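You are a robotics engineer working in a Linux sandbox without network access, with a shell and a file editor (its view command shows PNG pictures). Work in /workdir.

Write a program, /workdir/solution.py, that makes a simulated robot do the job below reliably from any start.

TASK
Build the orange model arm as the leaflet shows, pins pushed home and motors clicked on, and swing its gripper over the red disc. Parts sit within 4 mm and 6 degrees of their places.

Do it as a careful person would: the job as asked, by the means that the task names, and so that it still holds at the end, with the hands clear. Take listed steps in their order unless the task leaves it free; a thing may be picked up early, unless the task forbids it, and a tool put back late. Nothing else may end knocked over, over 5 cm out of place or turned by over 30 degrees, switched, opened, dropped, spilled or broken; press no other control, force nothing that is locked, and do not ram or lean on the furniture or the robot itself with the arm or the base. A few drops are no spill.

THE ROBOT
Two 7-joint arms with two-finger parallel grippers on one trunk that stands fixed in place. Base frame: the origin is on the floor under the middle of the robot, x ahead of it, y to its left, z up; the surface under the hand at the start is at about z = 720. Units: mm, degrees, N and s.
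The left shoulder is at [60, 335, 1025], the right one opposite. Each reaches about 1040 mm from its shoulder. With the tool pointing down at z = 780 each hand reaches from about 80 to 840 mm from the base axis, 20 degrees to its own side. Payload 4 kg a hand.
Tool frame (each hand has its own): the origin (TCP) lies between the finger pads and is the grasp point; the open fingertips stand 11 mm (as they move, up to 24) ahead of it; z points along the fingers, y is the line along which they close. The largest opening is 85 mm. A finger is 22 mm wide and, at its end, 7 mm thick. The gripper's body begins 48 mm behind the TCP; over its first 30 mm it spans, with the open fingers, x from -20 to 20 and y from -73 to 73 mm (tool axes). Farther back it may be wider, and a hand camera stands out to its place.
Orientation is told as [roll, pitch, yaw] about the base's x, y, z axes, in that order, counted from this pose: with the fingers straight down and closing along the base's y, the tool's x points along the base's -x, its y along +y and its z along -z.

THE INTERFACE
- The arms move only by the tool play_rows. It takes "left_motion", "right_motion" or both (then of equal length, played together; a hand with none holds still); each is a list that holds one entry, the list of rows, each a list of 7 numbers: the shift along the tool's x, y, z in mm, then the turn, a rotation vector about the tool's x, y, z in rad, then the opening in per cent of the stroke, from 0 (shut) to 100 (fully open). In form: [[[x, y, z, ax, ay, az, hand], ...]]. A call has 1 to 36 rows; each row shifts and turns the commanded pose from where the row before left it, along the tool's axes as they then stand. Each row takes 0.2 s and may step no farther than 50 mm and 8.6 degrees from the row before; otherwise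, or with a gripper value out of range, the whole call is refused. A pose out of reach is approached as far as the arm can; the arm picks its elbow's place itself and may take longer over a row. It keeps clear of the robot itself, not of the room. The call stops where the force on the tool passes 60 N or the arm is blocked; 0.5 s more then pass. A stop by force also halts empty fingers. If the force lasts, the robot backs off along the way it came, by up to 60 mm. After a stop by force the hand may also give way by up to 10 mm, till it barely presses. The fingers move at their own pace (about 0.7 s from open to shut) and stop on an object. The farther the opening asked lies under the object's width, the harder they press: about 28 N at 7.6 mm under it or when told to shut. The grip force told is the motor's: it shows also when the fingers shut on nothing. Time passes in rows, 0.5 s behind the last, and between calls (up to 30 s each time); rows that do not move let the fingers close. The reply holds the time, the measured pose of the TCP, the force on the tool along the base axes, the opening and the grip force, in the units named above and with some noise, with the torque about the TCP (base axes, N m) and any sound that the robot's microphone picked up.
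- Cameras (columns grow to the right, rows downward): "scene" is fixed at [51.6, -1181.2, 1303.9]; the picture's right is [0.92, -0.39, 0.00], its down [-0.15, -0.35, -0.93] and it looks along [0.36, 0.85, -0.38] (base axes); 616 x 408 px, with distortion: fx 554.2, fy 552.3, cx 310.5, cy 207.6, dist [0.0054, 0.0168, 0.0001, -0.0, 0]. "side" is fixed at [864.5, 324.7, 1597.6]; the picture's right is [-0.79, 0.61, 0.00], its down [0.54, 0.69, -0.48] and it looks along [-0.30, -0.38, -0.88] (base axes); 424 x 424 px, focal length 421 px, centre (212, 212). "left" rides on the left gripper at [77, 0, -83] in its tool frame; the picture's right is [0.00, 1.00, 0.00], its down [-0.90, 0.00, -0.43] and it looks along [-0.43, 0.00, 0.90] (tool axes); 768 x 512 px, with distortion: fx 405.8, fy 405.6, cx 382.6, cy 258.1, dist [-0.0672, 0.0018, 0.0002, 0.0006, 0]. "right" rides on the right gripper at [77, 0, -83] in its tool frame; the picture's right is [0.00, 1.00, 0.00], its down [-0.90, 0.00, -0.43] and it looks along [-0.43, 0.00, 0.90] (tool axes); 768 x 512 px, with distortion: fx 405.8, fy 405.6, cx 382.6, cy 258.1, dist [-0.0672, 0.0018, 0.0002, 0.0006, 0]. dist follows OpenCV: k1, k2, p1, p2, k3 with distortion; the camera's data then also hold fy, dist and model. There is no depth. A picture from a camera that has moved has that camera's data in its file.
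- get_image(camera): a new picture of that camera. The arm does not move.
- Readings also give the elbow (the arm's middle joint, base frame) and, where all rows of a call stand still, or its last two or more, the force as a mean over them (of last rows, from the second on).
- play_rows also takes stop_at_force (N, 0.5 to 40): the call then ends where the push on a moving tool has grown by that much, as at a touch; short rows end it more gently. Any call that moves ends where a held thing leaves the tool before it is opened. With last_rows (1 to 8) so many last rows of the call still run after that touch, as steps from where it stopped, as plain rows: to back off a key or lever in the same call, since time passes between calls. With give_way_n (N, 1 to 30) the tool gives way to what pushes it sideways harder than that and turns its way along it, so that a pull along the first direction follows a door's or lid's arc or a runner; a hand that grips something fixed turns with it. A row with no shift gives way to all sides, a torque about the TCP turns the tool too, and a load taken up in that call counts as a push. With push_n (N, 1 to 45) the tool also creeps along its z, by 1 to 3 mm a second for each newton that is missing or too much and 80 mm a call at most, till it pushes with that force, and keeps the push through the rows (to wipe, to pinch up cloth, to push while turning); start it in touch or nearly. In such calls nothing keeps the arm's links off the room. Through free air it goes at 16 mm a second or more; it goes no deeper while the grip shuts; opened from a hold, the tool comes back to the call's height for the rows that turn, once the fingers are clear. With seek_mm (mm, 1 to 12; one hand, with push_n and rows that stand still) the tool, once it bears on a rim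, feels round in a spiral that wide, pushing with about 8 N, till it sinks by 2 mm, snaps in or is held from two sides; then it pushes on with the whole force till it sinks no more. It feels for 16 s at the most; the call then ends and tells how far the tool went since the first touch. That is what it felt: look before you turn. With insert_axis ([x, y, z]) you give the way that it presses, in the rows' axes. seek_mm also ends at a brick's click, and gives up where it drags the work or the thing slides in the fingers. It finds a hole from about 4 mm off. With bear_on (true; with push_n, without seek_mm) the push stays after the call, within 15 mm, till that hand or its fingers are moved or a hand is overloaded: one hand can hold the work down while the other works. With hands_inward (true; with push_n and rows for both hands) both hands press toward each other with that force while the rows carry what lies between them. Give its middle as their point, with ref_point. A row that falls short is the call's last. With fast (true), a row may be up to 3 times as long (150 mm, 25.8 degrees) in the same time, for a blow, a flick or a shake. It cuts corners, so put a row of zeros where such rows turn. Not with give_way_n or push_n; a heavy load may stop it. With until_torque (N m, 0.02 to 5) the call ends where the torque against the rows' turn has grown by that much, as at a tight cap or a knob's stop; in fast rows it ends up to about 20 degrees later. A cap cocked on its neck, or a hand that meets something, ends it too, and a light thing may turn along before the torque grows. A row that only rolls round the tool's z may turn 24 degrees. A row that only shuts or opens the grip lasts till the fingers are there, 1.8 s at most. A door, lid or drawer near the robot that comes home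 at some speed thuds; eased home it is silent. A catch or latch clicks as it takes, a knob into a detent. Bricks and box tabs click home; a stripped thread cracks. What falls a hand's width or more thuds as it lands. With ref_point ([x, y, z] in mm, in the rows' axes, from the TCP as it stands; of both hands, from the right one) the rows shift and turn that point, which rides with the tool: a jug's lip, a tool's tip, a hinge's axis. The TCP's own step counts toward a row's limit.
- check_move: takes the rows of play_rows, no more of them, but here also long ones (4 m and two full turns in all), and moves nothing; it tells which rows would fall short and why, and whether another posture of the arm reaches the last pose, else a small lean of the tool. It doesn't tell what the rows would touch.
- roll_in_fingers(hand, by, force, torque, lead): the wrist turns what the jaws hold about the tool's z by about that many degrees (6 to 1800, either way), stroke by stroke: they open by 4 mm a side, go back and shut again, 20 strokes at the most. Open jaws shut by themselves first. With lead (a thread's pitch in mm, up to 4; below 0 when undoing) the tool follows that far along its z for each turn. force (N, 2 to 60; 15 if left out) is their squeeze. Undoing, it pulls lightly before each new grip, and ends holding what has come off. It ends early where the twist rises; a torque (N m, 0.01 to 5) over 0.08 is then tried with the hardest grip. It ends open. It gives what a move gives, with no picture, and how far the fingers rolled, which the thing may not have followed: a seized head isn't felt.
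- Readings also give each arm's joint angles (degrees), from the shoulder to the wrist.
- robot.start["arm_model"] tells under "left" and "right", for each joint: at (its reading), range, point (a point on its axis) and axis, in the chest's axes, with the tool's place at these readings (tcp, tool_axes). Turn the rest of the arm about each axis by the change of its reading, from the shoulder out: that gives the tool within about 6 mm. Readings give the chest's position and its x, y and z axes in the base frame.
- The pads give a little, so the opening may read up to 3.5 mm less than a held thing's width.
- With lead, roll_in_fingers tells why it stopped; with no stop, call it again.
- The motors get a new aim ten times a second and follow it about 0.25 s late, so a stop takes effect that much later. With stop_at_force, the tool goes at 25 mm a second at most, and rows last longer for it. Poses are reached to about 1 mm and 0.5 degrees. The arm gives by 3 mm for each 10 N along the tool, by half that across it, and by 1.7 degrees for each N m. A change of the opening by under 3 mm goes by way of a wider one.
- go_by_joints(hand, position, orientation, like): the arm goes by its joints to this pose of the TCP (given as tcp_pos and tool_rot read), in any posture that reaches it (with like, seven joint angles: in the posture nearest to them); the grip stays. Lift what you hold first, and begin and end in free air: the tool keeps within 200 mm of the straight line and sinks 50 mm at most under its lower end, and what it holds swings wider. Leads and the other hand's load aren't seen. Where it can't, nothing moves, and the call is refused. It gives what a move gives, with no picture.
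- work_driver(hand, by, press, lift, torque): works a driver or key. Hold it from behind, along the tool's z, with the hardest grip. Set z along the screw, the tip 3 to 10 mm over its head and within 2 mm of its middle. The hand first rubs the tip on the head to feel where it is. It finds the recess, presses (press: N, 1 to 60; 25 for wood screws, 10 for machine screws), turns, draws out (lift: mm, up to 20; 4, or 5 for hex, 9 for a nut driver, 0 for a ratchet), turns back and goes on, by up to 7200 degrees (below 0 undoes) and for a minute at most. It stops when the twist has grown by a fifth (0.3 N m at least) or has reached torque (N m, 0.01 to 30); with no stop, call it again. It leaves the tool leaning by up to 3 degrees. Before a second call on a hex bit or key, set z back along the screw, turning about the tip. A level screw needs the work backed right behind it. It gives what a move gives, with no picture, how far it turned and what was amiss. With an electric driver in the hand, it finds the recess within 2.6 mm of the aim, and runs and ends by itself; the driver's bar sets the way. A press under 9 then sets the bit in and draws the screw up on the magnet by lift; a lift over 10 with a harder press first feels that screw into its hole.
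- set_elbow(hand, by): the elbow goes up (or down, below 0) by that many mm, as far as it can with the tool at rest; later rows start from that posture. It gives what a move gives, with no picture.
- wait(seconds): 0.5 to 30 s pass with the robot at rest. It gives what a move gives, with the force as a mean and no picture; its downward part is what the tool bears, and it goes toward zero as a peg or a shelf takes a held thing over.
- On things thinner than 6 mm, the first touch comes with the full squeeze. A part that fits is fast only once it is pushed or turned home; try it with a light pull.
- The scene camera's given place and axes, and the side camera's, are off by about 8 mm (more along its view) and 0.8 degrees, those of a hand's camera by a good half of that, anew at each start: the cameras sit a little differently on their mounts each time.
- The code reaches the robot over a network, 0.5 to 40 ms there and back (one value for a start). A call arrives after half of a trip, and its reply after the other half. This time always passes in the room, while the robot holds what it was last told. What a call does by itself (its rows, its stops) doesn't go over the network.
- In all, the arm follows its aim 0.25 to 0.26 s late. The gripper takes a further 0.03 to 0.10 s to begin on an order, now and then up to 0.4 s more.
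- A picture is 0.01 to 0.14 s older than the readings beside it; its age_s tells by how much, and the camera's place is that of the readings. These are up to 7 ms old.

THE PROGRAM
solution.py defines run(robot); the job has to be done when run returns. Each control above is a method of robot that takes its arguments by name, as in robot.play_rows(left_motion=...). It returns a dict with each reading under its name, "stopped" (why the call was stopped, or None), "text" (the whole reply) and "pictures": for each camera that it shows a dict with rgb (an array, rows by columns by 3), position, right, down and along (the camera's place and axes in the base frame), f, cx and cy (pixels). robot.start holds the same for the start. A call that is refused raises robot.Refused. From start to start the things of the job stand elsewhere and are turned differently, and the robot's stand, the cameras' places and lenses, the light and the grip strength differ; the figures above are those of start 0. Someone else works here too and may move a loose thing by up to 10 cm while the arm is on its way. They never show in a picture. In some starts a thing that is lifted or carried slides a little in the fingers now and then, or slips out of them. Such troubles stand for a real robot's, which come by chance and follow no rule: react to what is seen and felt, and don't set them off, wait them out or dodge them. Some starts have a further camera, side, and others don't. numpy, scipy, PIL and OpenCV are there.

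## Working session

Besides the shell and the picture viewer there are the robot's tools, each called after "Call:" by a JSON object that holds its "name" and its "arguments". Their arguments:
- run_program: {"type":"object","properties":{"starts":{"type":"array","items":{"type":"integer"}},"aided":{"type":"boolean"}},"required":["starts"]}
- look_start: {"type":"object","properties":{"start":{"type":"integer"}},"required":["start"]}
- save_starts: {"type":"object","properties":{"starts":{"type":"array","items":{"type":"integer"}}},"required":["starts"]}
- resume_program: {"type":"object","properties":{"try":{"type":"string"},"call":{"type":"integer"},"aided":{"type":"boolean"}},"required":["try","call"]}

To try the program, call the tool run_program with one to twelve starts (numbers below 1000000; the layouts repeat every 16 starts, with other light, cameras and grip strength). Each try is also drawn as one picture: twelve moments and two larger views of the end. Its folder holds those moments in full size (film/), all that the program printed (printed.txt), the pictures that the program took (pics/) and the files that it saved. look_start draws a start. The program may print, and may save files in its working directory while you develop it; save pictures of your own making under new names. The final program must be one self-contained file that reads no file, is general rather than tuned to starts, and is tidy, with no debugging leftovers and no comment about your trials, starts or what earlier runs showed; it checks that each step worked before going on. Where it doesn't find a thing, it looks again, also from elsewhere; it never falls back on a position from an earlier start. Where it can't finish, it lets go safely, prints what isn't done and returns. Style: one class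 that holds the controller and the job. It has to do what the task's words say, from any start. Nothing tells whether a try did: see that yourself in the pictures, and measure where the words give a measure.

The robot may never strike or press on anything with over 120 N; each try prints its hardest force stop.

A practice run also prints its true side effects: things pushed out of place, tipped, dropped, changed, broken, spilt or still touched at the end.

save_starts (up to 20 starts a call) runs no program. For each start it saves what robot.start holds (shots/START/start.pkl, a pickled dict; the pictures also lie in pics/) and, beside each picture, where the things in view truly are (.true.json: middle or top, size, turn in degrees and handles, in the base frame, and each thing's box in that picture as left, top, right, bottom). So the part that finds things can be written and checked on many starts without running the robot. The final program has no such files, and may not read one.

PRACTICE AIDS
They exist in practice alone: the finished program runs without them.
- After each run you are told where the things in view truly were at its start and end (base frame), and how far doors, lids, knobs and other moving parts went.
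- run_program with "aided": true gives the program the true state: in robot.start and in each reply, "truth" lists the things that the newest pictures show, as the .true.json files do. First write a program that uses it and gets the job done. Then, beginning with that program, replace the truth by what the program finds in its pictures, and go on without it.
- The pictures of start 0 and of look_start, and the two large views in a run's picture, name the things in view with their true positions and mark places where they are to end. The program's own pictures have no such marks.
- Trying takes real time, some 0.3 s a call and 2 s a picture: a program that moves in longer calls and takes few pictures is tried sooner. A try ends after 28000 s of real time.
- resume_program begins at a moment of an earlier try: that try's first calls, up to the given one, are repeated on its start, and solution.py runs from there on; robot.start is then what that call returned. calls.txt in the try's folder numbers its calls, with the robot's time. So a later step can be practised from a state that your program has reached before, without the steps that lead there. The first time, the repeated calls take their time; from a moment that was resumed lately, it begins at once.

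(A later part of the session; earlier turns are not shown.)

```bash
cd /workdir && cp -r src /tmp/src_031pre && cat src/g_builder.py src/h_seeing.py
```

```text
# ---------------------------------------------------------------- the job

OTHER = {"left": "right", "right": "left"}
OPEN = 85.0
HOVER = 70.0
ASIDE = -25.0
JOINT_PLAY = 3.6  # degrees by which the forearm swings before the turret goes along
FIXTURES = ("plate", "stand", "leaflet")
SWINGING = ("turret", "lower arm", "forearm")
GLARING, SEEN, FOUND, SURE, PLAIN = 0.25, 0.4, 0.5, 0.65, 0.8  # how well the pictures bear out a pose
BENCH = np.array([(-340, -240), (500, 300)])  # corners of this workplace in the plate's axes

# How sure a pose is before a fit: mm along and degrees about three axes.
RESTING = (15, 15, 0.03, 0.03, 0.03, 12)
LEANING = (8, 8, 8, 10, 10, 10)
GRIPPED = (3, 0.3, 3, 1, 6, 1)
SEATED = (1, 1, 0.03, 1, 1, 3)
SWUNG = (3, 3, 1, 1.5, 1.5, 3)
SWAYED = (3, 3, 1.5, 3, 3, 4)

# How far from a thing's outline each step of a fit looks for edges (pixels).
NEAR = (8, 5, 3, 2, 2)
WIDE = (12, 10, 8, 6, 4, 2.5, 2, 2)

STILL = (np.zeros(3),)  # the path of a hand that stays where it is
NOTHING = SimpleNamespace(pose=None, score=0.0, share=0.0)


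class Stuck(Exception):
    """The job cannot go on."""


def cheapest(costs, judge, bound=np.inf, enough=np.inf):
    """The best option below the bound, where judge(k) makes option k with a cost of at least costs[k], or None."""
    best = None
    for k in np.argsort(costs):
        if costs[k] >= bound or not enough:
            break
        option = judge(k)
        enough -= bool(option)
        if option and option.cost < bound:
            best, bound = option, option.cost
    return best


def grid(xs, ys, zs):
    return np.stack(np.meshgrid(xs, ys, zs), -1).reshape(-1, 3).astype(float)


def backed(T, distance):
    """A tool pose drawn back along the fingers."""
    return T @ shift(z=-distance)


class Builder:
    """Finds the parts of the model arm, puts them together as the leaflet shows, and swings the arm over the disc."""

    def __init__(self, robot):
        self.robot, self.reading = robot, robot.start
        self.kit = make_kit()
        self.arms = {hand: measure_arm(robot.start, hand) for hand in SIDE}
        self.aim = {hand: self.tool(hand) for hand in SIDE}
        self.opening = dict.fromkeys(SIDE, OPEN)
        self.mounts = {hand: inverse(self.aim[hand]) @ told_pose(robot.start["pictures"][hand]) for hand in SIDE}
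        self.table = 720.0
        self.unknown_height = 265.0
        self.places = {}
        self.held = {}
        self.missing = {}
        self.built = []
        self.unfastened = set()
        self.recent = []
        self.shunned = []
        self.misses = dict.fromkeys(STEP, 0)
        self.clicks = 0
        self.jolted = False

    # ------------------------------------------------------------ moving

    def tool(self, hand):
        return from_angles(self.reading[hand + "_tcp_pos"], self.reading[hand + "_tool_rot"])

    def width(self, hand):
        return float(np.clip(self.reading[hand + "_grip_width"], 0, OPEN))

    def holder(self, name):
        return next((hand for hand, load in self.held.items() if load.name == name), None)

    def rows(self, hand, poses):
        chain = [self.aim[hand], *poses]
        return {hand + "_motion": [[[*map(float, to_step(inverse(a) @ b)), 100 * self.opening[hand] / OPEN]
                                    for a, b in zip(chain, poses)]]}

    def play(self, hand, poses, **options):
        """Runs the tool through the poses. False if it was stopped, fell short or lost its load."""
        for first in range(0, len(poses), 36):
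            self.reading = self.robot.play_rows(**self.rows(hand, poses[first:first + 36]), **options)
            self.clicks += sum("heard" in line and ("snap" in line or "click" in line)
                               for line in self.reading["text"].splitlines())
            through = not self.reading["stopped"] and "out of reach" not in self.reading["text"]
            self.aim[hand] = poses[first:first + 36][-1] if through and "push_n" not in options else self.tool(hand)
            if hand in self.held and not through and self.width(hand) < self.held[hand].width - 5:
                self.reading = self.robot.wait(seconds=0.7)
            for each in [each for each in self.held if self.width(each) < 2.5]:
                name = self.held.pop(each).name
                print(f"The {name} slipped out of the fingers.")
                self.missing[name] = shift(*self.tool(each)[:2, 3], self.table) @ self.kit[name].rests[0]
                self.jolted, through = True, False
            if not through:
                return False
        return True

    @staticmethod
    def line(A, B, pace=40.0, long_way=False):
        distance, degrees = apart(A, B)
        count = max(distance / pace, (360 - degrees if long_way else degrees) / 7, 1)
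        while True:
            poses = between(A, B, int(np.ceil(count)), long_way)
            if max(apart(a, b)[1] for a, b in zip([A, *poses], poses)) < 8.3:
                return list(poses)
            count *= 1.15

    def move(self, hand, T, pace=20.0, **options):
        return self.play(hand, self.line(self.aim[hand], T, pace), **options)

    def set_fingers(self, hand, opening):
        if abs(opening - self.opening[hand]) > 0.5:
            self.opening[hand] = float(opening)
            self.play(hand, [self.aim[hand]] * 2)

    def creep(self, hand, T, way, stages):
        """Comes up to T along a way, correcting at each stage what friction in the joints has left over."""
        for count, back in enumerate((*stages, 0, 0, 0)):
            now = self.tool(hand)
            error = T[:3, 3] - now[:3, 3]
            if count > len(stages) and np.linalg.norm(np.cross(error, way)) < 0.45 and abs(error @ way) < 1:
                break
            self.aim[hand] = now
            if not self.move(hand, shift(*(-way * back)) @ T, 10, stop_at_force=6):
                return False
        return True

    def strain(self, hand, poses):
        """The cost of holding each pose: tilt, joints near their limits, reaching across; inf if out of reach."""
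        arm, poses = self.arms[hand], np.asarray(poses)
        flat = poses.reshape(-1, 4, 4)
        cost = np.full(len(flat), np.inf)
        wrist = flat[:, :3, 3] - arm.hand * flat[:, :3, 2]
        tilt, across = angle(flat[:, :3, 2], -Z), -arm.side * wrist[:, 1]
        near = (np.linalg.norm(wrist - arm.shoulder, axis=1) < arm.upper + arm.fore) & (tilt < 125) & (across < 260)
        if near.any():
            bent = postures(arm, flat[near])
            room = (bent.room - abs(np.degrees(SWIVELS) - 25) / 15).max(1)
            room = np.minimum(room, arm.limits[6, 1] - abs(bent.joints[:, USUAL, 6]))
            cost[near] = np.where(room > 3, (tilt[near] / 35) ** 2 + ramp(room, 15, 3) * 3
                                  + ramp(abs(bent.joints[:, USUAL, 4]), 110, 160) * 3
                                  + ramp(across[near], -150, 260) * 1.5, np.inf)
        return cost.reshape(poses.shape[:-2])

    def scenery(self, *but):
        """Shape and pose of every known thing."""
        poses = {**self.places, **{load.name: self.tool(hand) @ inverse(load.pose) for hand, load in self.held.items()}}
        return [(self.kit[name].form, T) for name, T in poses.items() if name not in but]

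    def obstacles(self, *but):
        """Points on every thing, a missing one where it was last, and fences where the neighbours' work begins."""
        clouds = [placed(self.kit[name], T) for name, T in {**self.places, **self.missing}.items() if name not in but]
        for xs in ((-420, -440), (500, 520, 560, 600)) if "plate" in self.places else ():
            fence = apply(self.places["plate"], grid(xs, np.arange(-100, 400, 15), np.arange(10, 101, 15)))
            clouds.append(SimpleNamespace(**extent(fence)))
        return clouds

    def height(self, form, T):
        return (form.points @ T[2, :3]).min() + T[2, 3] - self.table - self.unknown_height

    def bodies(self, hand, T):
        """The hand, and its load if it has one, each with its pose when the tool is at T."""
        loads = [self.held[hand]] if hand in self.held else []
        return [(hand_body(2 * round(self.width(hand) / 2)), T)] + [(self.kit[load.name], T @ inverse(load.pose))
                                                                    for load in loads]

    def clearance(self, hand, T, clouds, limit):
        """How far the hand and its load would stay from the clouds and the table."""
        for body, P in self.bodies(hand, T):
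            limit = least_gap(body.form, P, clouds, min(limit, self.height(body.form, P)))
        return limit

    def leg_maker(self, hand, start, goal, margin):
        """A function that gives the poses from A to B if the arm reaches them and keeps the margin, or else None."""
        arm, other = self.arms[hand], OTHER[hand]
        clouds = self.obstacles() + [placed(body, T) for body, T in self.bodies(other, self.tool(other))]
        ends = [(T, min(8, self.clearance(hand, T, clouds, 10) - 1.5)) for T in (start, goal)]
        least = min(1, postures(arm, start).room.max() - 1)

        def clear(T):
            need = min(margin, *(room + margin / 50 * (np.linalg.norm((T - end)[:2, 3]) + apart(T, end)[1])
                                 for end, room in ends))
            return self.clearance(hand, T, clouds, need + 1) > need

        def leg(A, B):
            for long_way in (False, True):
                poses = self.line(A, B, 16 + margin, long_way)
                bent = postures(arm, [A] + poses)
                if bent.room.max(1).min() >= least and abs(np.diff(bent.joints[:, USUAL, 6])).max() < 200:
                    return poses if all(clear(T) for first in (2, 0, 1, 3) for T in poses[::-1][first::4]) else None

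        return leg

    def routes(self, hand, start, goal, detours):
        """Ways from start to goal that keep clear of things: straight; up, across and down; or by random detours."""
        def joined(corners):
            legs = []
            for A, B in zip(corners, corners[1:]):
                legs.append(leg(A, B) if max(apart(A, B)) > 0.01 else [])
                if legs[-1] is None:
                    return []
            return [[T for poses in legs for T in poses + poses[-1:]]]

        leg = self.leg_maker(hand, start, goal, 22)
        yield from joined([start, goal])
        for lift in (0, 30, 60, 100, 150, 210):
            top = max(start[2, 3], goal[2, 3]) + lift
            yield from joined([start, *(shift(z=top - T[2, 3]) @ T for T in (start, goal)), goal])
        random, trees = np.random.default_rng(len(self.shunned)), ([[start]], [[goal]])
        for margin in (22, 14, 9, 9) if detours else ():
            leg = self.leg_maker(hand, start, goal, margin)
            for side in 50 * (0, 1):
                chain, far = trees[side][random.integers(len(trees[side]))], trees[1 - side]
                inward = unit((self.arms[hand].shoulder - chain[-1][:3, 3]) * (1, 1, 0))
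                way = random.uniform(30, 130) * (0.4 * inward + 0.4 * Z + random.normal(0, 0.5, 3))
                turned = between(chain[-1], far[0][0], 8, random.random() < 0.2)[random.integers(8)]
                T = pose(chain[-1][:3, 3] + way, (turned if random.random() < 0.4 else chain[-1])[:3, :3])
                if leg(chain[-1], T):
                    trees[side].append(chain + [T])
                    for rest in [far[0], far[-1], min(far, key=lambda each: sum(apart(each[-1], T)))][:len(far)]:
                        if leg(T, rest[-1]):
                            corners = (chain + [T] + rest[::-1])[::1 - 2 * side]
                            for k in range(len(corners) - 2, 0, -1):
                                if leg(corners[k - 1], corners[k + 1]):
                                    del corners[k]
                            yield from joined(corners)

    def reachable(self, hand, poses):
        try:
            reply = self.robot.check_move(**self.rows(hand, poses[:-2][::-(len(poses) // 34 + 1)][::-1] + poses[-2:]))
        except self.robot.Refused:
            return False
        return not reply.get(hand + " hand would fall short")

    def route(self, hand, goal, beyond=(), detours=False):
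        """The first of the routes to the goal that the arm can follow, on to the poses beyond; or None."""
        if apart(self.aim[hand], self.tool(hand))[0] > 3:
            self.aim[hand] = self.tool(hand)
        routes = itertools.islice(self.routes(hand, self.aim[hand], goal, detours), 12 if detours else 3)
        return next((poses for poses in routes if self.reachable(hand, poses + [goal, *beyond])), None)

    def home(self, hand):
        return from_angles((440, 520 * SIDE[hand], self.table + 390), (0, 0, 70 * SIDE[hand]))

    def flipped(self, hand):
        """Whether an arm's wrist or shoulder has flipped over, so that its joints end elsewhere than usual."""
        usual, joints = postures(self.arms[hand], self.tool(hand)).joints[0], self.reading[hand + "_joint angles"]
        return joints[5] < 0 or abs(usual - joints).max(1).min() > 70

    def unwind(self, hand):
        """Frees a flipped or wound-up arm: swings it up and aside about its shoulder, then goes home by joints."""
        start, goal, shoulder = self.tool(hand), self.home(hand), pose(self.arms[hand].shoulder)
        here, there = apply(inverse(shoulder), [start[:3, 3], goal[:3, 3]])
        for part, rise in itertools.product((1, 0.6, 0.3, 0), (0, 50, -40)):
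            if not self.flipped(hand) and self.route(hand, goal) is not None:
                return
            toward = np.r_[(here + part * (there - here))[:2], there[2] + rise + 50 * (1 - part)]
            poses = self.route(hand, shoulder @ aligned(here, toward) @ inverse(shoulder) @ start)
            if poses is not None and self.play(hand, poses) and (self.flipped(hand) or self.route(hand, goal) is None):
                with contextlib.suppress(self.robot.Refused):
                    self.reading = self.robot.go_by_joints(
                        hand=hand, position=goal[:3, 3].tolist(), orientation=to_angles(goal).tolist(),
                        like=postures(self.arms[hand], goal).joints[0, USUAL].tolist())
                    self.aim[hand] = self.tool(hand)

    def travel(self, hand, goal, *beyond):
        """Takes the hand through free air to the goal. False if it doesn't get there or loses its load."""
        loaded, poses = hand in self.held, self.route(hand, goal, beyond)
        if poses is None and not self.flipped(hand):
            poses = self.route(hand, goal, beyond, detours=True)
        if poses is None:
            self.unwind(hand)
            poses = self.route(hand, goal, beyond, detours=True)
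        if poses is None:
            self.shunned.append((hand, goal))
            return False
        return self.play(hand, poses) and apart(self.tool(hand), goal)[0] < 8 and loaded == (hand in self.held)

    def park(self, hand):
< truncated lines 297-324 >
...    for eye in eyes for roll in ROUND[::2]])
        hands = [hand for hand in hands if hand not in self.held]
        spots, form = target + grid(*[(-12, 12)] * 2, (0, 15)), hand_shape(round(OPEN))
        clouds = self.obstacles() + [placed(body, T) for hand in self.held
                                     for body, T in self.bodies(hand, self.tool(hand))]
        screens = [(hand_shape(round(self.width(hand))), self.tool(hand), 1.5) for hand in self.held]
        costs, sights = [np.zeros(0)], unit((poses @ CAMERA)[:, :3, 3] - target)
        for hand in hands:
            cost = self.strain(hand, poses) + [np.dot(apart(self.aim[hand], T), (1 / 400, 1 / 120)) for T in poses]
            if along is not None:
                cost += 8 * (1 - abs(sights @ along))
            for view in unlike:
                cost += 4 * ramp(angle(sights, view.camera[:3, 3] - target), 45, 10)
                cost += 3 * (view.hand == hand) * ramp(np.array([apart(view.tool, T)[1] for T in poses]), 90, 20)
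            costs.append(cost)
        costs = np.concatenate(costs)

        def judge(k):
            hand, T = hands[k // len(poses)], poses[k % len(poses)]
            eye = SimpleNamespace(screens=screens, camera=T @ CAMERA)
            if min(least_gap(form, T, clouds, 26), self.height(form, T)) > 25:
                return SimpleNamespace(k=k, hand=hand, pose=T,
                                       cost=costs[k] + 8 * covered(eye, spots, self.scenery(name, "plate")).mean())

        for _ in range(3):
            best = cheapest(costs, judge)
            if best is None:
                break
            if (OTHER[best.hand] in self.held or self.park(OTHER[best.hand])) and self.travel(best.hand, best.pose):
                self.set_fingers(best.hand, OPEN)
                return [self.look(best.hand)]
            costs[best.k] = np.inf
        return []

    def middle(self, name, T=None):
        return apply(self.places[name] if T is None else T, self.kit[name].form.middle)

    def refine(self, name, views, T, spread, reaches=(6, 4, 2.5, 2, 2), axes=None):
        """Fits a thing to the views from pose T; the spread is along the room's axes, or those given."""
        thing, others = self.kit[name], self.scenery(name)
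        frame = inverse(T) @ (pose(self.middle(name, T)) if axes is None else axes)
        views = best_views(views, apply(T, thing.cloud[::len(thing.cloud) // 20]))
        T = fit(views, thing.form, T, spread, others, reaches, frame)
        score, share = rate(views, thing, T, others)
        return SimpleNamespace(pose=T, score=score, share=share)

    def overlaps(self, name, T):
        """Whether a thing at T would lie deep in the table or in another known thing."""
        thing = self.kit[name]
        cloud = apply(T, np.vstack([thing.cloud[::5], *(s.middle for s in thing.form.solids)]))
        return (cloud[:, 2].min() < self.table - 3
                or any(gap(form, P, cloud, 0) < -3.5 for form, P in self.scenery(name)))

    def settle_on(self, name, views, T):
        """The best fit near T: lying flat, or else leaning on something."""
        best = self.refine(name, views, T, RESTING, NEAR)
        if 0.15 < best.score < 0.8 and name not in FIXTURES:
            if least_gap(self.kit[name].form, best.pose, self.obstacles(name), 6) < 6:
                leaning = self.refine(name, views, best.pose, LEANING, WIDE)
                if leaning.score > best.score + 0.05:
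                    return leaning
        return best

    def search(self, name, views, rests, effort=1):
        """Looks for a thing in the views, lying on the table or the plate in one of the rests."""
        thing = self.kit[name]
        shrink = 4 if thing.form.radius > 100 else 2
        pitch = 2.0 * shrink
        farthest = 1050 if name == "leaflet" else 980
        spots = grid(np.arange(340, farthest, pitch), np.arange(-750, 700, pitch), [self.table])
        if "plate" in self.places and name != "plate":
            x, y, _ = apply(inverse(self.places["plate"]), spots).T
            spots[:, 2] += 10 * ((abs(x - 70) < 125) & (abs(y) < 60))
            spots = spots[(x > BENCH[0, 0] - 60) & (x < BENCH[1, 0]) & (y > BENCH[0, 1])]
        best = NOTHING
        for rest in rests if views else ():
            rest = shift(*-apply(rest, thing.form.middle)[:2]) @ rest
            radius = np.linalg.norm(apply(rest, thing.form.points)[:, :2], axis=1).max()
            repeats = sum(angle(twin[:3, :3] @ rest[2, :3], rest[2, :3]) < 1 for twin in thing.twins)
            yaws = np.arange(0, 360 / repeats, min(15, np.degrees(1.5 * pitch / radius)))
            if name in FIXTURES:
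                yaws = yaws[abs((yaws - heading(X if name == "leaflet" else -Y) + 180) % 360 - 180) < 25]
            turns = [turn(Z, yaw) @ rest for yaw in yaws]
            for T in match(views, thing, turns, spots, shrink, self.scenery(name), effort, 6 * shrink):
                found = self.settle_on(name, views, T)
                if found.score > best.score and found.share > 0.45 and not self.overlaps(name, found.pose):
                    best = found
                if best.score > (0.75 if len(rests) == 1 else 0.82):
                    return best
        return self.polish(name, views, best) if best.score > 0.3 else best

    def search_tumbled(self, name, views, near):
        """Looks about a spot for a part that has fallen and lies on something or leans on it."""
        thing, best = self.kit[name], NOTHING
        pitch = max(thing.form.radius / 10, 4)
        spots = near + grid(*[np.arange(-250, 251, pitch)] * 2, np.arange(10, 120, pitch))
        supports = cKDTree(np.vstack([placed(self.kit[each], T).points for each, T in self.places.items()]))
        gaps = supports.query(spots, distance_upper_bound=thing.form.radius)[0]
        spots = spots[np.minimum(gaps, spots[:, 2] - self.table) < thing.form.radius]
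        unlike = [each for each in self.places if each != "leaflet" and self.kit[each].paint != thing.paint]
        for masked in (self.scenery(name, *unlike), self.scenery(name)):
            for T in match_tumbled(views, thing, spots, masked) if best.score < SURE else ():
                found = self.refine(name, views, T, LEANING, WIDE)
                if found.score > best.score and found.share > 0.9 and not self.overlaps(name, found.pose):
                    best = found
        return best

    def polish(self, name, views, found):
        """Starts a fit anew from a little to each side, in case it has caught on a neighbouring edge."""
        along = unit(found.pose[:3, np.argmax(self.kit[name].form.reach * (abs(found.pose[2, :3]) < 0.7))] * (1, 1, 0))
        nudged = [self.refine(name, views, shift(*(5 * sign * way)) @ found.pose, RESTING, (4, 3, 2, 2))
                  for way in (along, np.cross(Z, along)) for sign in (1, -1)]
        return max([found] + nudged, key=lambda each: each.score)

    def recognise(self, name, views, effort=1):
        """The best pose of a part in the views: lying as usual, in the rack if it is a pin, or in any other way."""
        rests, options = self.kit[name].rests, []
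        for slot in RACK if "pin" in name else ():
            found = self.refine(name, views, self.places["stand"] @ slot, (3, 3, 1, 4, 4, 4))
            if found.score > FOUND and not any(
                    other != name and self.kit[other] is self.kit[name] and misfit(self.kit[name], T, found.pose) < 10
                    for other, T in self.places.items()):
                return found
        options.append(self.search(name, views, rests[:1], effort))
        if options[0].score < 0.68 and effort > 1:
            options.append(self.search(name, views, rests[1:], effort))
        return max(options, key=lambda found: found.score)

    def right_way_up(self, name, views, T):
        """Of a flat, round part at T and the same turned over, the pose that a look at its face bears out."""
        over, marked = FACES[name]
        views = views + self.look_at(self.middle(name, T), 260, slants=(15, 35, 55), along=T[:3, 2])
        fits = []
        for _ in range(4):
            fits.append(self.settle_on(name, views, T))
            T = fits[-1].pose
            T = shift(z=self.height(marked, T) - self.height(marked, T @ over)) @ T @ over
        return max(fits, key=lambda found: marks_seen(views, marked, found.pose) + found.score / 3).pose

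    def find(self, name):
        """Looks for a missing part from ever new places: around where it was last, then all over the bench."""
        near, views = np.r_[self.middle(name, self.missing[name])[:2], self.table], []
        tour = sorted(apply(self.places["plate"], grid((-230, 70, 370), (-110, 130), [0])),
                      key=lambda spot: np.linalg.norm(spot - near))
        form = self.kit[name].form
        self.unknown_height = np.clip(2 * form.radius, 60, 120)
        for target in 3 * [near] + 2 * tour:
            views = views[-4:] + self.look_at(target, 380, views[-4:])
            if STEP[name].parent in ("plate", *self.built) and self.seen_at_seat(STEP[name]):
                break
            self.check_around(views[-2:], name)
            found = self.recognise(name, views[-2:], 2)
            if found.score < SURE and len(views) > 1:
                found = max(found, self.search_tumbled(name, views[-3:], target), key=lambda each: each.score)
            if found.score > 0.35:
                views += self.look_at(self.middle(name, found.pose), 255 + form.radius / 2, views[-2:], slants=(15, 35))
                found = max(self.settle_on(name, views[-3:], found.pose), self.recognise(name, views[-3:], 2),
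                            key=lambda each: each.score)
            if found.score > FOUND and found.share > 0.9:
                T = self.right_way_up(name, views[-2:], found.pose) if name in FACES else found.pose
                self.places[name] = shift(z=max(self.table - apply(T, form.points)[:, 2].min(), 0)) @ T
                break
        else:
            raise Stuck(f"the {name} was not found")
        self.unknown_height = 0.0
        del self.missing[name]
        self.check_around(views[-3:], name)

    def lose(self, name):
        """Notes that a part is not where it was thought to be, and so is nothing that stood on it."""
        for each in [each.name for each in STEPS if each.parent == name and each.name in self.built]:
            self.lose(each)
        self.missing[name] = self.places.pop(name)
        self.built = [each for each in self.built if each != name]
        self.unfastened.discard(name)

    def check_around(self, views, but):
        """Follows the loose parts that the views show well, and notes those that are gone."""
        for name in [name for name in self.places if name not in (but, *FIXTURES, *self.built)]:
            score, share = rate(views, self.kit[name], self.places[name], self.scenery(name))
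            if share > 0.8 and score < 0.3:
                found = self.refine(name, views, self.places[name], RESTING, (10, 6, 4, 2.5, 2))
                if found.score > FOUND:
                    self.places[name] = found.pose
                elif found.score < 0.3:
                    self.lose(name)

    def gauge(self, views, names, reaches, seen=None):
        """Fits the mounts of both cameras, the table's height and the named things to the views."""
        for reach in reaches:
            things = [(self.kit[name].form, self.places[name]) for name in names]
            self.mounts, poses, rise = calibrate(views, things, self.mounts, reach, seen)
            self.places.update(zip(names, poses))
            self.table, seen = self.table + rise, None
            for view in views:
                view.camera = view.tool @ self.mounts[view.hand]

    def find_fixture(self, name, views, target, distance, **aspect):
        """Finds the plate, the stand or the leaflet in the last views, taking more of them if need be."""
        for count in range(6):
            found = [self.search(name, [view], self.kit[name].rests, 2) for view in views[-1 if count else 0:]]
            if any(each.score > 0.4 for each in found):
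                self.places[name] = max(found, key=lambda each: each.score).pose
                return views
            views = views + self.look_at(target + 150 * Y * (0, 1, -1)[count % 3], distance, views, **aspect)
        raise Stuck(f"the {name} was not found")

    def tour(self):
        """Finds the plate and the leaflet, then takes pictures of the plate from all sides and of the whole bench."""
        views = [self.view_of(hand, self.robot.start["pictures"][hand]) for hand in SIDE]
        views = self.find_fixture("plate", views, np.array([620, 0, self.table]), 480)
        centre, gauges = self.middle("plate"), []
        views += self.find_fixture("leaflet", [], np.array([880, centre[1], self.table + 100]), 540,
                                   hands=["right"], slants=(45, 55), ways=(165, 180, 195))
        self.unknown_height = 120.0
        for hand, x in (("right", 760), ("right", 450), ("right", None), ("left", None), ("left", 450), ("left", 760)):
            if x:
                spot = np.array([x, centre[1] + 300 * SIDE[hand], self.table])
                views += self.look_at(spot, 400, [], [hand], (10, 25, 40))
            else:
                for _ in range(3):
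                    gauges += self.look_at(centre, 320, gauges, [hand], (15, 30))
        return views, gauges

    def survey(self, views, gauges):
        """Gauges both hand cameras on the plate, finds every part, and gauges the cameras again on them all."""
        seen = [self.refine("plate", [view], self.places["plate"], (15, 15, 15, 1.5, 1.5, 3),
                            (24, 16, 10, 6, 4, 2.5, 2)).pose for view in gauges]
        self.gauge(gauges, ["plate"], (2, 4, 3, 2), seen)
        views = views + gauges
        for view in views:
            view.camera = view.tool @ self.mounts[view.hand]
        self.places["leaflet"] = self.refine("leaflet", views, self.places["leaflet"], RESTING, (14, 9, 6, 4, 2.5)).pose
        self.places["leaflet"][2, 3] = self.table
        stand = self.refine("stand", views, self.places["plate"] @ shift(-220, -15), RESTING)
        if stand.score > 0.35:
            self.places["stand"] = stand.pose
        else:
            self.find_fixture("stand", views, stand.pose[:3, 3], 330)
        self.gauge(views, ["plate", "stand"], (4, 2.5))
        for effort, least in ((1, 0.62), (3, FOUND)):
            for name in [name for name in self.kit if name not in self.places]:
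                found = self.recognise(name, views, effort)
                if found.score > least:
                    self.places[name] = found.pose
            self.gauge(views, [name for name in self.places if name != "leaflet"], (2.5, 2))
        self.missing = {name: pose(self.middle("plate")) for name in self.kit if name not in self.places}
        self.unknown_height = 0.0
```

```bash
cd /workdir && cat src/j_handling.py
```

```text
    # ------------------------------------------------------------ handling

    def let_go(self, hand, opening, back=HOVER):
        """Opens the fingers, leaves the load where it is, and draws back."""
        load = self.held.pop(hand, None)
        if load:
            self.places[load.name] = self.tool(hand) @ inverse(load.pose)
        self.set_fingers(hand, opening)
        self.move(hand, backed(self.aim[hand], 25), 9)
        self.move(hand, backed(self.aim[hand], back - 25))

    def hover(self, hand, stance):
        """Brings an empty hand before a stance, with the other out of its way. False if it doesn't get there."""
        self.park(OTHER[hand])
        self.set_fingers(hand, stance.opening)
        return self.travel(hand, backed(stance.pose, stance.hover), stance.pose)

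    def clasp(self, hand, name, T, grip, back=HOVER):
        """Goes from hovering to tool pose T and shuts the fingers. False if they don't close on the part."""
        if self.creep(hand, T, T[:3, 2], (22, 6)):
            opening = self.opening[hand]
            self.set_fingers(hand, 0)
            if abs(self.width(hand) - grip.width) < 5:
                self.held[hand] = SimpleNamespace(name=name, **vars(hold(grip.square, grip.width)))
                return True
            self.set_fingers(hand, opening)
        self.let_go(hand, self.opening[hand], back)
        return False

    def take(self, hand, name, pick):
        """Picks up a lying part, after a last look at it."""
        if not self.hover(hand, pick):
            return False
        view, before = self.look(hand), self.places[name]
        found = self.refine(name, [view], before, RESTING, NEAR)
        if found.share < 0.3:  # The fingers hide it.
            found.pose = before
        elif found.score < FOUND:
            self.lose(name)
            return False
        self.places[name] = found.pose
        self.check_around([view], name)
        if self.missing or misfit(self.kit[name], before, found.pose) > 4:
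            return False
        if not self.clasp(hand, name, found.pose @ inverse(before) @ pick.pose, pick.grip, pick.hover):
            self.lose(name)
            return False
        P, step, lift = self.places.pop(name), STEP[name], 25 * Z
        if step.parent in ("plate", *self.built) and self.off_seat(step, P)[1] < 6:
            lift = -(self.seat(step)[:3, :3] @ step.way) * (step.depth + 15)
        if self.move(hand, shift(*lift) @ self.aim[hand], 9):
            self.follow_load(hand, [self.look(hand)])
        return hand in self.held

    def fit_load(self, hand, views):
        """The likeliest pose of the load: about where it was, or else anywhere between the fingers."""
        load, tool = self.held[hand], self.tool(hand)
        thing, T = self.kit[load.name], tool @ inverse(load.pose)

        def best(starts, *rivals):
            fits = [*rivals, *(self.refine(load.name, views, P, GRIPPED, NEAR, tool) for P in starts)]
            return max(fits, key=lambda each: each.score - min(misfit(thing, T, each.pose) / 100, 0.1))

        found = best([T])
        if found.score < PLAIN:
            found = best([tool @ shift(x) @ inverse(load.square) for x in (0, -3, 3)], found)
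        if found.score < SURE:
            turns = [tool @ turn(Y, degrees) @ inverse(load.pose)
                     for degrees in (0, *np.arange(-72, 73, min(6, 300 / thing.form.radius)))]
            spots = grid(np.arange(-24, 25, 2), [0], np.arange(-10, 31, 2)) @ tool[:3, :3].T
            others = self.scenery(load.name)
            found = best([P for view in views for P in match([view], thing, turns, spots, 4, others, 2, 8)], found)
        return found

    def follow_load(self, hand, views):
        """Measures how a part sits in the fingers, from a second side if it has slid. Gives how well it is seen."""
        load, found = self.held[hand], self.fit_load(hand, views)
        thing, T = self.kit[load.name], self.tool(hand) @ inverse(load.pose)
        if len(views) == 1 and misfit(thing, T, found.pose) > 3 + thing.form.radius / 25:
            views = views + self.look_at(self.middle(load.name, T), 230, views, slants=(45, 60, 75), name=load.name)
            self.park(OTHER[hand])
            found = self.fit_load(hand, views) if hand in self.held else NOTHING
        if found.score > SEEN:
            load.pose = inverse(found.pose) @ self.tool(hand)
        return found.score

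    def pass_over(self, giver, passing):
        """Hands the load to the other hand."""
        taker, load = OTHER[giver], self.held[giver]
        if not (self.park(taker) and self.travel(giver, passing.meeting @ load.pose)):
            return False
        planned, views = load.pose, [self.look(giver)]
        self.follow_load(giver, views)
        if giver not in self.held or misfit(self.kit[load.name], inverse(planned), inverse(load.pose)) > 3:
            return False
        self.set_fingers(taker, passing.opening)
        T = self.tool(giver) @ inverse(load.pose) @ passing.taken.pose
        if not (self.travel(taker, backed(T, HOVER), backed(T, 10)) and giver in self.held):
            return False
        views.append(self.look(taker))
        self.follow_load(giver, views)
        found = self.refine(load.name, views[1:], self.tool(giver) @ inverse(load.pose), (2, 2, 2, 1, 1, 1))
        if not self.clasp(taker, load.name, found.pose @ passing.taken.pose, passing.taken):
            return False
        self.held.pop(giver, None)
        self.let_go(giver, min(OPEN, load.width + 12))
        return self.park(giver)

    def bring(self, name, P, path):
        """One move toward holding a part so that it can be put at pose P. Gives hand and stance once it can."""
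        hand, grips = self.holder(name), self.kit[name].grips
        if hand is None:
            plan = self.plan(name, P, path, grips) or self.plan(name, P, path, leaning(grips))
            if plan is None and self.best_stance(name, P, grips, path):
                return self.move_aside(name)
            if plan is None:
                return self.clear_seat(name, P, grips, path)
            if not self.take(plan.hand, name, plan.pick):
                return None
            hand = plan.hand
        load = self.held[hand]
        put = self.stances(hand, name, P, [load], path)[1](0)
        if put is None or put.cost > 7:
            puts = self.shortlist(grips, self.stances(OTHER[hand], name, P, grips, path), 25)
            passing = self.plan_passing(name, hand, [SimpleNamespace(grip=load, cost=0)], puts,
                                        put.cost - 2 if put else np.inf)
            if passing:
                self.pass_over(hand, passing)
                return None
        if put is None:
            self.lay_down(hand)
        return put and (hand, put)

    def lay_down(self, hand):
        """Lays the load on a free patch of the table, in whichever way this grip allows."""
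        load, path = self.held[hand], [back * Z for back in (0, 10, 30)]
        ways = (load, 0, 7), (load, 5, 9), (load, 12, np.inf), (hold(load.square, load.width), 12, np.inf)
        for (grip, lift, bound), P in itertools.product(ways, self.free_spots(load.name)):
            put = self.stances(hand, load.name, shift(z=lift) @ P, [grip], path)[1](0)
            if (put and put.cost < bound and self.park(OTHER[hand])
                    and self.travel(hand, shift(z=30) @ put.pose, put.pose)):
                self.follow_load(hand, [self.look(hand)])
                if hand in self.held:
                    drop = self.clearance(hand, self.tool(hand), [], np.inf)
                    self.move(hand, shift(z=-drop - 1 + lift / 6) @ self.tool(hand), 5, stop_at_force=4)
                    self.let_go(hand, put.opening, put.hover)
                if load.name in self.places:
                    found = self.settle_on(load.name, [self.look(hand)], P @ put.twin)
                    self.places[load.name] = found.pose
                    if found.score < FOUND:
                        self.lose(load.name)
            if hand not in self.held:
                return
        raise Stuck(f"there is no room to lay down the {load.name}")

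    def best_stance(self, name, P, grips, path=STILL, but=()):
        """The hand and the stance that suit a part at pose P best, or None."""
        options = [(hand, stance) for hand in SIDE
                   for stance in self.shortlist(grips, self.stances(hand, name, P, grips, path, but), 8)]
        return min(options, key=lambda entry: entry[1].cost, default=None)

    def in_the_way(self, name, P, grips, path=STILL, tried=()):
        """A loose part that has to go before a hand has room at a part at pose P, or None if that wouldn't help."""
        near = self.loose_near(self.kit[name].form, [P], 100, name, *tried)
        return next((each for k, each in enumerate(near) if self.best_stance(name, P, grips, path, near[:k + 1])), None)

    def clear_seat(self, name, P, grips, path):
        neighbour = self.in_the_way(name, P, grips, path)
        if neighbour is None:
            raise Stuck(f"there is no room for the hand at the seat of the {name}")
        self.move_aside(neighbour)

    def move_aside(self, name, tried=()):
        """Takes a loose part by any grip and lays it on a free patch, or else makes room for that."""
        grips, P = self.kit[name].grips, self.places[name]
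        option = self.best_stance(name, P, grips) or self.best_stance(name, P, leaning(grips))
        if option is None:
            neighbour = self.in_the_way(name, P, grips, tried=tried)
            return self.move_aside(neighbour, (name, *tried)) if neighbour else self.rake(name)
        if self.take(option[0], name, option[1]):
            self.lay_down(option[0])

    def rake(self, name):
        """Pushes a part that leaves the fingers no room into the open, with the shut fingertips."""
        thing, P, clouds = self.kit[name], self.places[name], self.obstacles(name)
        own, tips = placed(thing, P), hold(np.eye(4), 0, 0, (0,))

        def room(way):
            flat = apply(inverse(self.places["plate"]), own.middle + way)[:2]
            return min(np.minimum(flat - BENCH[0], BENCH[1] - flat).min() - 60, 0) + sum(
                least_gap(thing.form, shift(*(part * way + 1.5 * Z)) @ P, clouds, 40 * part) / part
                for part in (0.1, 0.3, 0.6, 1))

        def judge(k):
            T = poses[k % len(poses)]
            if gap(hand_shape(0), T, own.points, 0) < -2:
                while gap(hand_shape(0), T, own.points, 4) < 3:
                    T = shift(*(-2 * unit(way))) @ T
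                stance = self.stance(tips, T, costs[k], clouds, own, [part * way for part in (0, 0.3, 0.6, 1)])
                return stance and SimpleNamespace(hand=list(SIDE)[k // len(poses)], **vars(stance))

        top = own.points[:, 2].max() - self.table
        ways = sorted(45 * ROUND[:, :3, 0], key=room, reverse=True)
        for way in ways[2 * len(self.shunned) % 12:][:12]:
            tries = list(itertools.product((0.2, 0.5, 0.8), (0, -15, 15), (0, -25, 25), (0, -25, 25),
                                           range(0, 360, 90)))
            poses = [from_angles(np.r_[own.middle[:2], self.table + part * top] + aside * np.cross(Z, unit(way)),
                                 (roll, pitch, heading(way) + yaw)) @ shift(z=-fingertip(0))
                     for part, aside, roll, pitch, yaw in tries]
            costs = np.concatenate([self.strain(hand, poses) + [4 * part + abs(aside) / 10 for part, aside, *_ in tries]
                                    for hand in SIDE])
            stance = cheapest(costs, judge, enough=10)
            if stance:
                break
        else:
            raise Stuck(f"the {name} lies where no hand can get at it")
        if self.hover(stance.hand, stance):
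            if self.creep(stance.hand, stance.pose, stance.pose[:3, 2], (22, 6)):
                self.move(stance.hand, shift(*way) @ stance.pose, 5, stop_at_force=10)
                self.move(stance.hand, shift(*(-3 * unit(way))) @ self.aim[stance.hand])
                self.places[name] = shift(*(self.tool(stance.hand) - stance.pose)[:2, 3]) @ P
            self.let_go(stance.hand, 0, stance.hover)
            self.shunned.append((stance.hand, stance.pose))
            self.lose(name)

    # ------------------------------------------------------------ putting together

    def follow(self, name, spread=SEATED):
        """Measures a built part anew; whatever stands on it goes along. Gives how well the recent views show it."""
        thing, T = self.kit[name], self.places[name]
        found = self.refine(name, self.recent, T, spread, NEAR, pose(T[:3, 3]))
        if found.score < SURE and found.share > 0.2 and name in SWINGING:
            turns = [self.swung(degrees) @ T for degrees in (0, *np.arange(-30, 31, 1.5))]
            for P in match(self.recent[-3:], thing, turns, grid((-3, 0, 3), (-3, 0, 3), [0]), 2)[:2]:
                found = max(found, self.refine(name, self.recent, P, spread, axes=pose(P[:3, 3])),
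                            key=lambda each: each.score - min(misfit(thing, T, each.pose) / 100, 0.1))
        if found.score > SEEN and found.share > 0.3:
            self.shift_built(name, found.pose @ inverse(T))
        return found.score * (found.share > 0.3)

    def swung(self, degrees):
        """The change of pose by a swing about the pedestal."""
        axis = pose(self.middle("pedestal"))
        return axis @ turn(Z, degrees) @ inverse(axis)

    def shift_built(self, name, change):
        self.places[name] = change @ self.places[name]
        for each in STEPS:
            if each.parent == name and each.name in self.built:
                self.shift_built(each.name, change)

    def follow_chain(self, name, spread=SEATED):
        """Measures a built part and all that it stands on, from the plate up."""
        if name != "plate":
            self.follow_chain(STEP[name].parent, spread)
            self.follow(name, spread)

    def off_seat(self, step, T):
        """How far a part at T stands out of its seat and beside it (mm), and how far it is turned from it (degrees)."""
        thing, own = self.kit[step.name], inverse(self.seat(step)) @ T
        out = -own[:3, 3] @ step.way
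        turned = (angle(own[:3, 2], Z) if thing.is_round or step.name == "turret"
                  else min(apart(own, twin)[1] for twin in thing.twins))
        return out, np.linalg.norm(own[:3, 3] + out * step.way), turned

    def sits(self, step, slack):
        """Whether a part is in its seat, standing out of it by less than the slack."""
        out, beside, turned = self.off_seat(step, self.places[step.name])
        return out < slack and (beside < 6 and turned < 12 if step.proud else beside < 4 and turned < 7)

    def seen_at_seat(self, step, least=FOUND):
        """Whether the recent views show a part at its seat: built if it sits there, loose if it sticks."""
        best = NOTHING
        for out in np.arange(0, step.depth + step.proud + 5, step.proud or 6):
            P = self.seat(step) @ shift(*(-out * step.way))
            found = self.refine(step.name, self.recent, P, (1.5, 1.5, 1.5, 2, 2, 3), NEAR)
            best = found if found.score > best.score + 0.03 else best
            if best.score > PLAIN:
                break
        if 0.15 < best.score < PLAIN:
            askew = self.refine(step.name, self.recent, best.pose, LEANING, WIDE)
            best = askew if askew.score > max(best.score, FOUND) + 0.1 else best
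        if best.score > least:
            self.places[step.name] = best.pose
            if self.sits(step, 17 if step.proud else 6 if step.clicks else 3.5):
                self.built.append(step.name)
                if step.proud or step.clicks:
                    self.unfastened.add(step.name)
                else:  # Its seat tells its height better than a picture does.
                    self.places[step.name][2, 3] = self.seat(step)[2, 3]
                    self.follow(step.name)
        return best.score > least

    def check_seat(self, step):
        """Measures a part that was left at its seat, from further sides if there is any doubt."""
        hard_to_feel = step.depth < 10 and not step.clicks
        for count in range(1 if hard_to_feel else 0, 3):
            if count:
                self.look_at(self.middle(step.name, self.seat(step)), 240, self.recent, slants=(35, 55), name=step.name)
            if step.parent != "plate":
                self.follow(step.parent)
            seen = self.seen_at_seat(step, GLARING if step.proud and count == 2 else FOUND)
            if step.name in self.built or seen and count:
                return
        self.lose(step.name)

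    def line_up(self, step, hand):
        """Measures the load and its seat, with the other hand looking on if need be. False if either is unseen."""
        def measure():
            return self.follow_load(hand, views), 1.0 if step.parent == "plate" else self.follow(step.parent)

        views = [self.look(hand)]
        scores = (0, 0) if step.depth > 25 or self.misses[step.name] else measure()
        if min(scores) < FOUND and hand in self.held:
            tip = step.way * ((self.kit[step.name].form.points @ step.way).max() - step.depth - 10)
            views += self.look_at(apply(self.berth(step), tip), 230, slants=(45, 60, 75), name=step.name,
                                  along=self.tool(hand)[:3, 1])
            if not self.park(OTHER[hand]) or hand not in self.held:
                return False
            scores = measure()
        if hand not in self.held:
            return False
        if scores[0] < SEEN:
            self.lay_down(hand)
        elif scores[1] < SEEN:
            self.misses[step.name] += 1
            if self.misses[step.name] > 3:
                self.lose(step.parent)
        return min(scores) >= SEEN

    def push_in(self, step, hand, T, way):
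        """Pushes the load along the way to tool pose T, yielding sideways. Gives the mm by which it stays short."""
        def short():
            return (T[:3, 3] - self.tool(hand)[:3, 3]) @ way

        def busy():
            return hand in self.held and (short() > 2.5 or step.clicks and self.clicks == clicks)

        clicks, end, left = self.clicks, shift(*(way * (0 if step.proud else 1.5))) @ T, np.inf
        self.move(hand, end, 4, stop_at_force=step.force)
        while busy() and short() < left - 1.5:
            left = short()
            self.play(hand, [self.aim[hand]] * 2)
            felt = np.array(self.reading.get(hand + "_mean force", self.reading[hand + "_force"]))
            aside = felt - (felt @ way) * way
            nudge = shift(*(1.5 * unit(aside) * (np.linalg.norm(aside) > 0.6)))
            end = nudge @ end
            self.move(hand, nudge @ shift(*(-3 * way)) @ self.aim[hand])
            self.move(hand, end, 2.5, stop_at_force=step.force)
        if busy() and step.force > 3:
            self.play(hand, [self.aim[hand]] * 3, push_n=14 if step.clicks else 8, seek_mm=4,
                      insert_axis=[float(v) for v in way @ self.aim[hand][:3, :3]])
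        return short()

    def lean(self, name, hand, way):
        """By how many mm a built part has leant away from a push, which takes too little force to be felt."""
        T, foot, views = self.places[name], pose(self.places["pedestal"][:3, 3]), [self.look(hand)]
        leant = [foot @ turn(np.cross(Z, way), degrees) @ inverse(foot) @ T for degrees in (0, 2.5, 5, 7.5)]
        for count in range(2):
            if count:
                views += self.look_at(self.middle(name), 260, slants=(30, 45), name=name)
                self.park(OTHER[hand])
            found = max((self.refine(name, views, P, SWAYED, NEAR) for P in leant), key=lambda each: each.score)
            if found.score > FOUND:
                break
        self.recent = []
        return (found.pose - T)[:3, 3] @ way

    def insert(self, step, hand, put):
        """Brings the held part before its seat, lines it up by eye, and pushes it in by feel."""
        load, hover = self.held[hand], shift(*self.way_in(step, self.berth(step))[-1]) @ put.pose
        if not (self.park(OTHER[hand]) and self.travel(hand, hover, put.pose) and self.line_up(step, hand)):
            return
        P, misses = self.berth(step), self.misses[step.name]
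        T, way = P @ put.twin @ load.pose, P[:3, :3] @ step.way
        if sum(apart(T, put.pose)) > 10:
            return
        if step.proud:  # A pin that comes too high lifts the outer part of the joint and runs into the inner one.
            T = shift(z=(-0.4, -1.3, -0.4, -2.2, 0.6)[misses % 5]) @ T
        elif misses > 1:
            T = shift(*(P @ turn(Z, 135 * misses))[:3, 0] * 1.5) @ T
        clicks, self.recent = self.clicks, []
        self.creep(hand, shift(*(-way * (step.depth + 2))) @ T, way, (8, 3))
        short = self.push_in(step, hand, T, way) if hand in self.held else np.inf
        clicked = step.clicks and self.clicks > clicks
        slack = 4 if step.proud else np.inf if clicked else max(2.5, 0.55 * step.depth - 2)
        if hand not in self.held or short > slack or step.proud and short + self.lean(step.parent, hand, way) > 7:
            self.misses[step.name] += 1
            self.move(hand, shift(*(-way * max(step.depth + 20 - short, 15))) @ self.aim[hand], 6)
            if hand in self.held and self.misses[step.name] == 5:  # Begin afresh with this part.
                self.lay_down(hand)
                if step.name in self.places:
                    self.lose(step.name)
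            return
        self.let_go(hand, put.opening, put.hover)
        self.look(hand)
        self.check_seat(step)
        self.misses[step.name] += step.name not in self.built
        if clicked:
            self.unfastened.discard(step.name)

    def approach(self, name, grips, path=STILL):
        """Brings a hand to one of the tool poses at a built part, after a last look. Gives the hand, or None."""
        P = self.seat(STEP[name]) if STEP[name].proud else self.places[name]
        option = self.best_stance(name, P, grips, path)
        if option is None:
            return self.clear_seat(name, P, grips, path)
        hand, stance = option
        if not self.hover(hand, stance):
            return None
        anchor = STEP[name].parent if STEP[name].proud else name
        before = self.places[anchor]
        self.look(hand)
        self.follow(anchor)
        T, self.recent = self.places[anchor] @ inverse(before) @ stance.pose, []
        if self.creep(hand, T, T[:3, 2], (22, 6)):
            return hand
        self.let_go(hand, stance.opening, stance.hover)

    def squeeze(self, step):
        """Pushes a pin in with one finger, then shuts the fingers across its head and the far side of the joint."""
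        way = self.seat(step)[:3, :3] @ step.way
        grips = [hold(shift(z=-1) @ aligned(Y, Z) @ turn(Z, roll) @ shift(z=bite - fingertip(74)), 74, cost, (0,))
                 for roll in (0, 180) for bite, cost in ((7, 0), (3, 1))]
        path = [0 * way, 9 * way, 21 * way]
        if not self.best_stance(step.name, self.seat(step), grips, path):
            return self.press(step)
        hand = self.approach(step.name, grips, path)
        if hand:
            start = self.aim[hand]
            self.move(hand, shift(*(21 * way)) @ start, 4, stop_at_force=3)
            self.move(hand, backed(shift(*(8.6 * way)) @ start, fingertip(49) - fingertip(74)), 6)
            self.set_fingers(hand, 0)
            if 44 < self.width(hand) < 49.5:
                self.unfastened.remove(step.name)
                self.places[step.name] = self.seat(step)
            self.let_go(hand, 68)
            self.look(hand)
            self.follow_chain(step.name)

    def press(self, step):
        """Presses with the shut fingertips: a motor till it clicks on, a pin till its head meets the joint."""
        way = self.seat(step)[:3, :3] @ step.way
        grips = [hold(aligned(Z, step.way) @ shift(z=-37.8 - lean / 9) @ turn(X, lean) @ shift(z=-fingertip(0)),
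                      0, 0, (0,)) for lean in (0, 15, 30, 45)]
        hand = self.approach(step.name, grips, [0 * way, 18 * way])
        if hand:
            self.move(hand, shift(*(22 * way)) @ self.aim[hand], 3, stop_at_force=20 if step.clicks else 3)
            self.move(hand, shift(*(-5 * way)) @ self.aim[hand])
            self.unfastened.remove(step.name)
            self.places[step.name] = self.seat(step)
            self.let_go(hand, 0)
            self.look(hand)
            self.follow_chain(step.name)

    def swing_left(self):
        """By how many degrees the arm has yet to swing for its gripper to hang over the middle of the disc."""
        axis = self.middle("pedestal")
        return (heading(self.middle("disc") - axis) - heading(self.middle("gripper") - axis) + 180) % 360 - 180

    def swing(self):
        """Leads the forearm round between loose fingers: a little too far and back, to centre the joints' play."""
        grips = [hold(shift(155, 0, 13) @ turn(Y, 180 + lean) @ turn(Z, roll) @ shift(z=5 - fingertip(36)), 36)
                 for lean in (0, -15, 15) for roll in (0, 180)]
        hand = self.approach("forearm", grips)
        if hand:
            axis, degrees, start = self.middle("pedestal"), self.swing_left(), self.aim[hand]
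            self.set_fingers(hand, 35)
            beyond, end = degrees + np.sign(degrees) * np.array((JOINT_PLAY + 0.6, -0.6))
            parts = np.r_[np.linspace(0, beyond, int(abs(beyond) / 1.5) + 2)[1:], np.linspace(beyond, end, 6)]
            self.play(hand, [self.swung(part) @ start for part in parts], stop_at_force=8)
            gone = heading(self.tool(hand)[:3, 3] - axis) - heading(start[:3, 3] - axis)
            self.shift_built("turret", self.swung(gone))
            self.let_go(hand, 56)
            self.look(hand)
            self.follow("forearm", SWUNG)
            self.follow("gripper")
```

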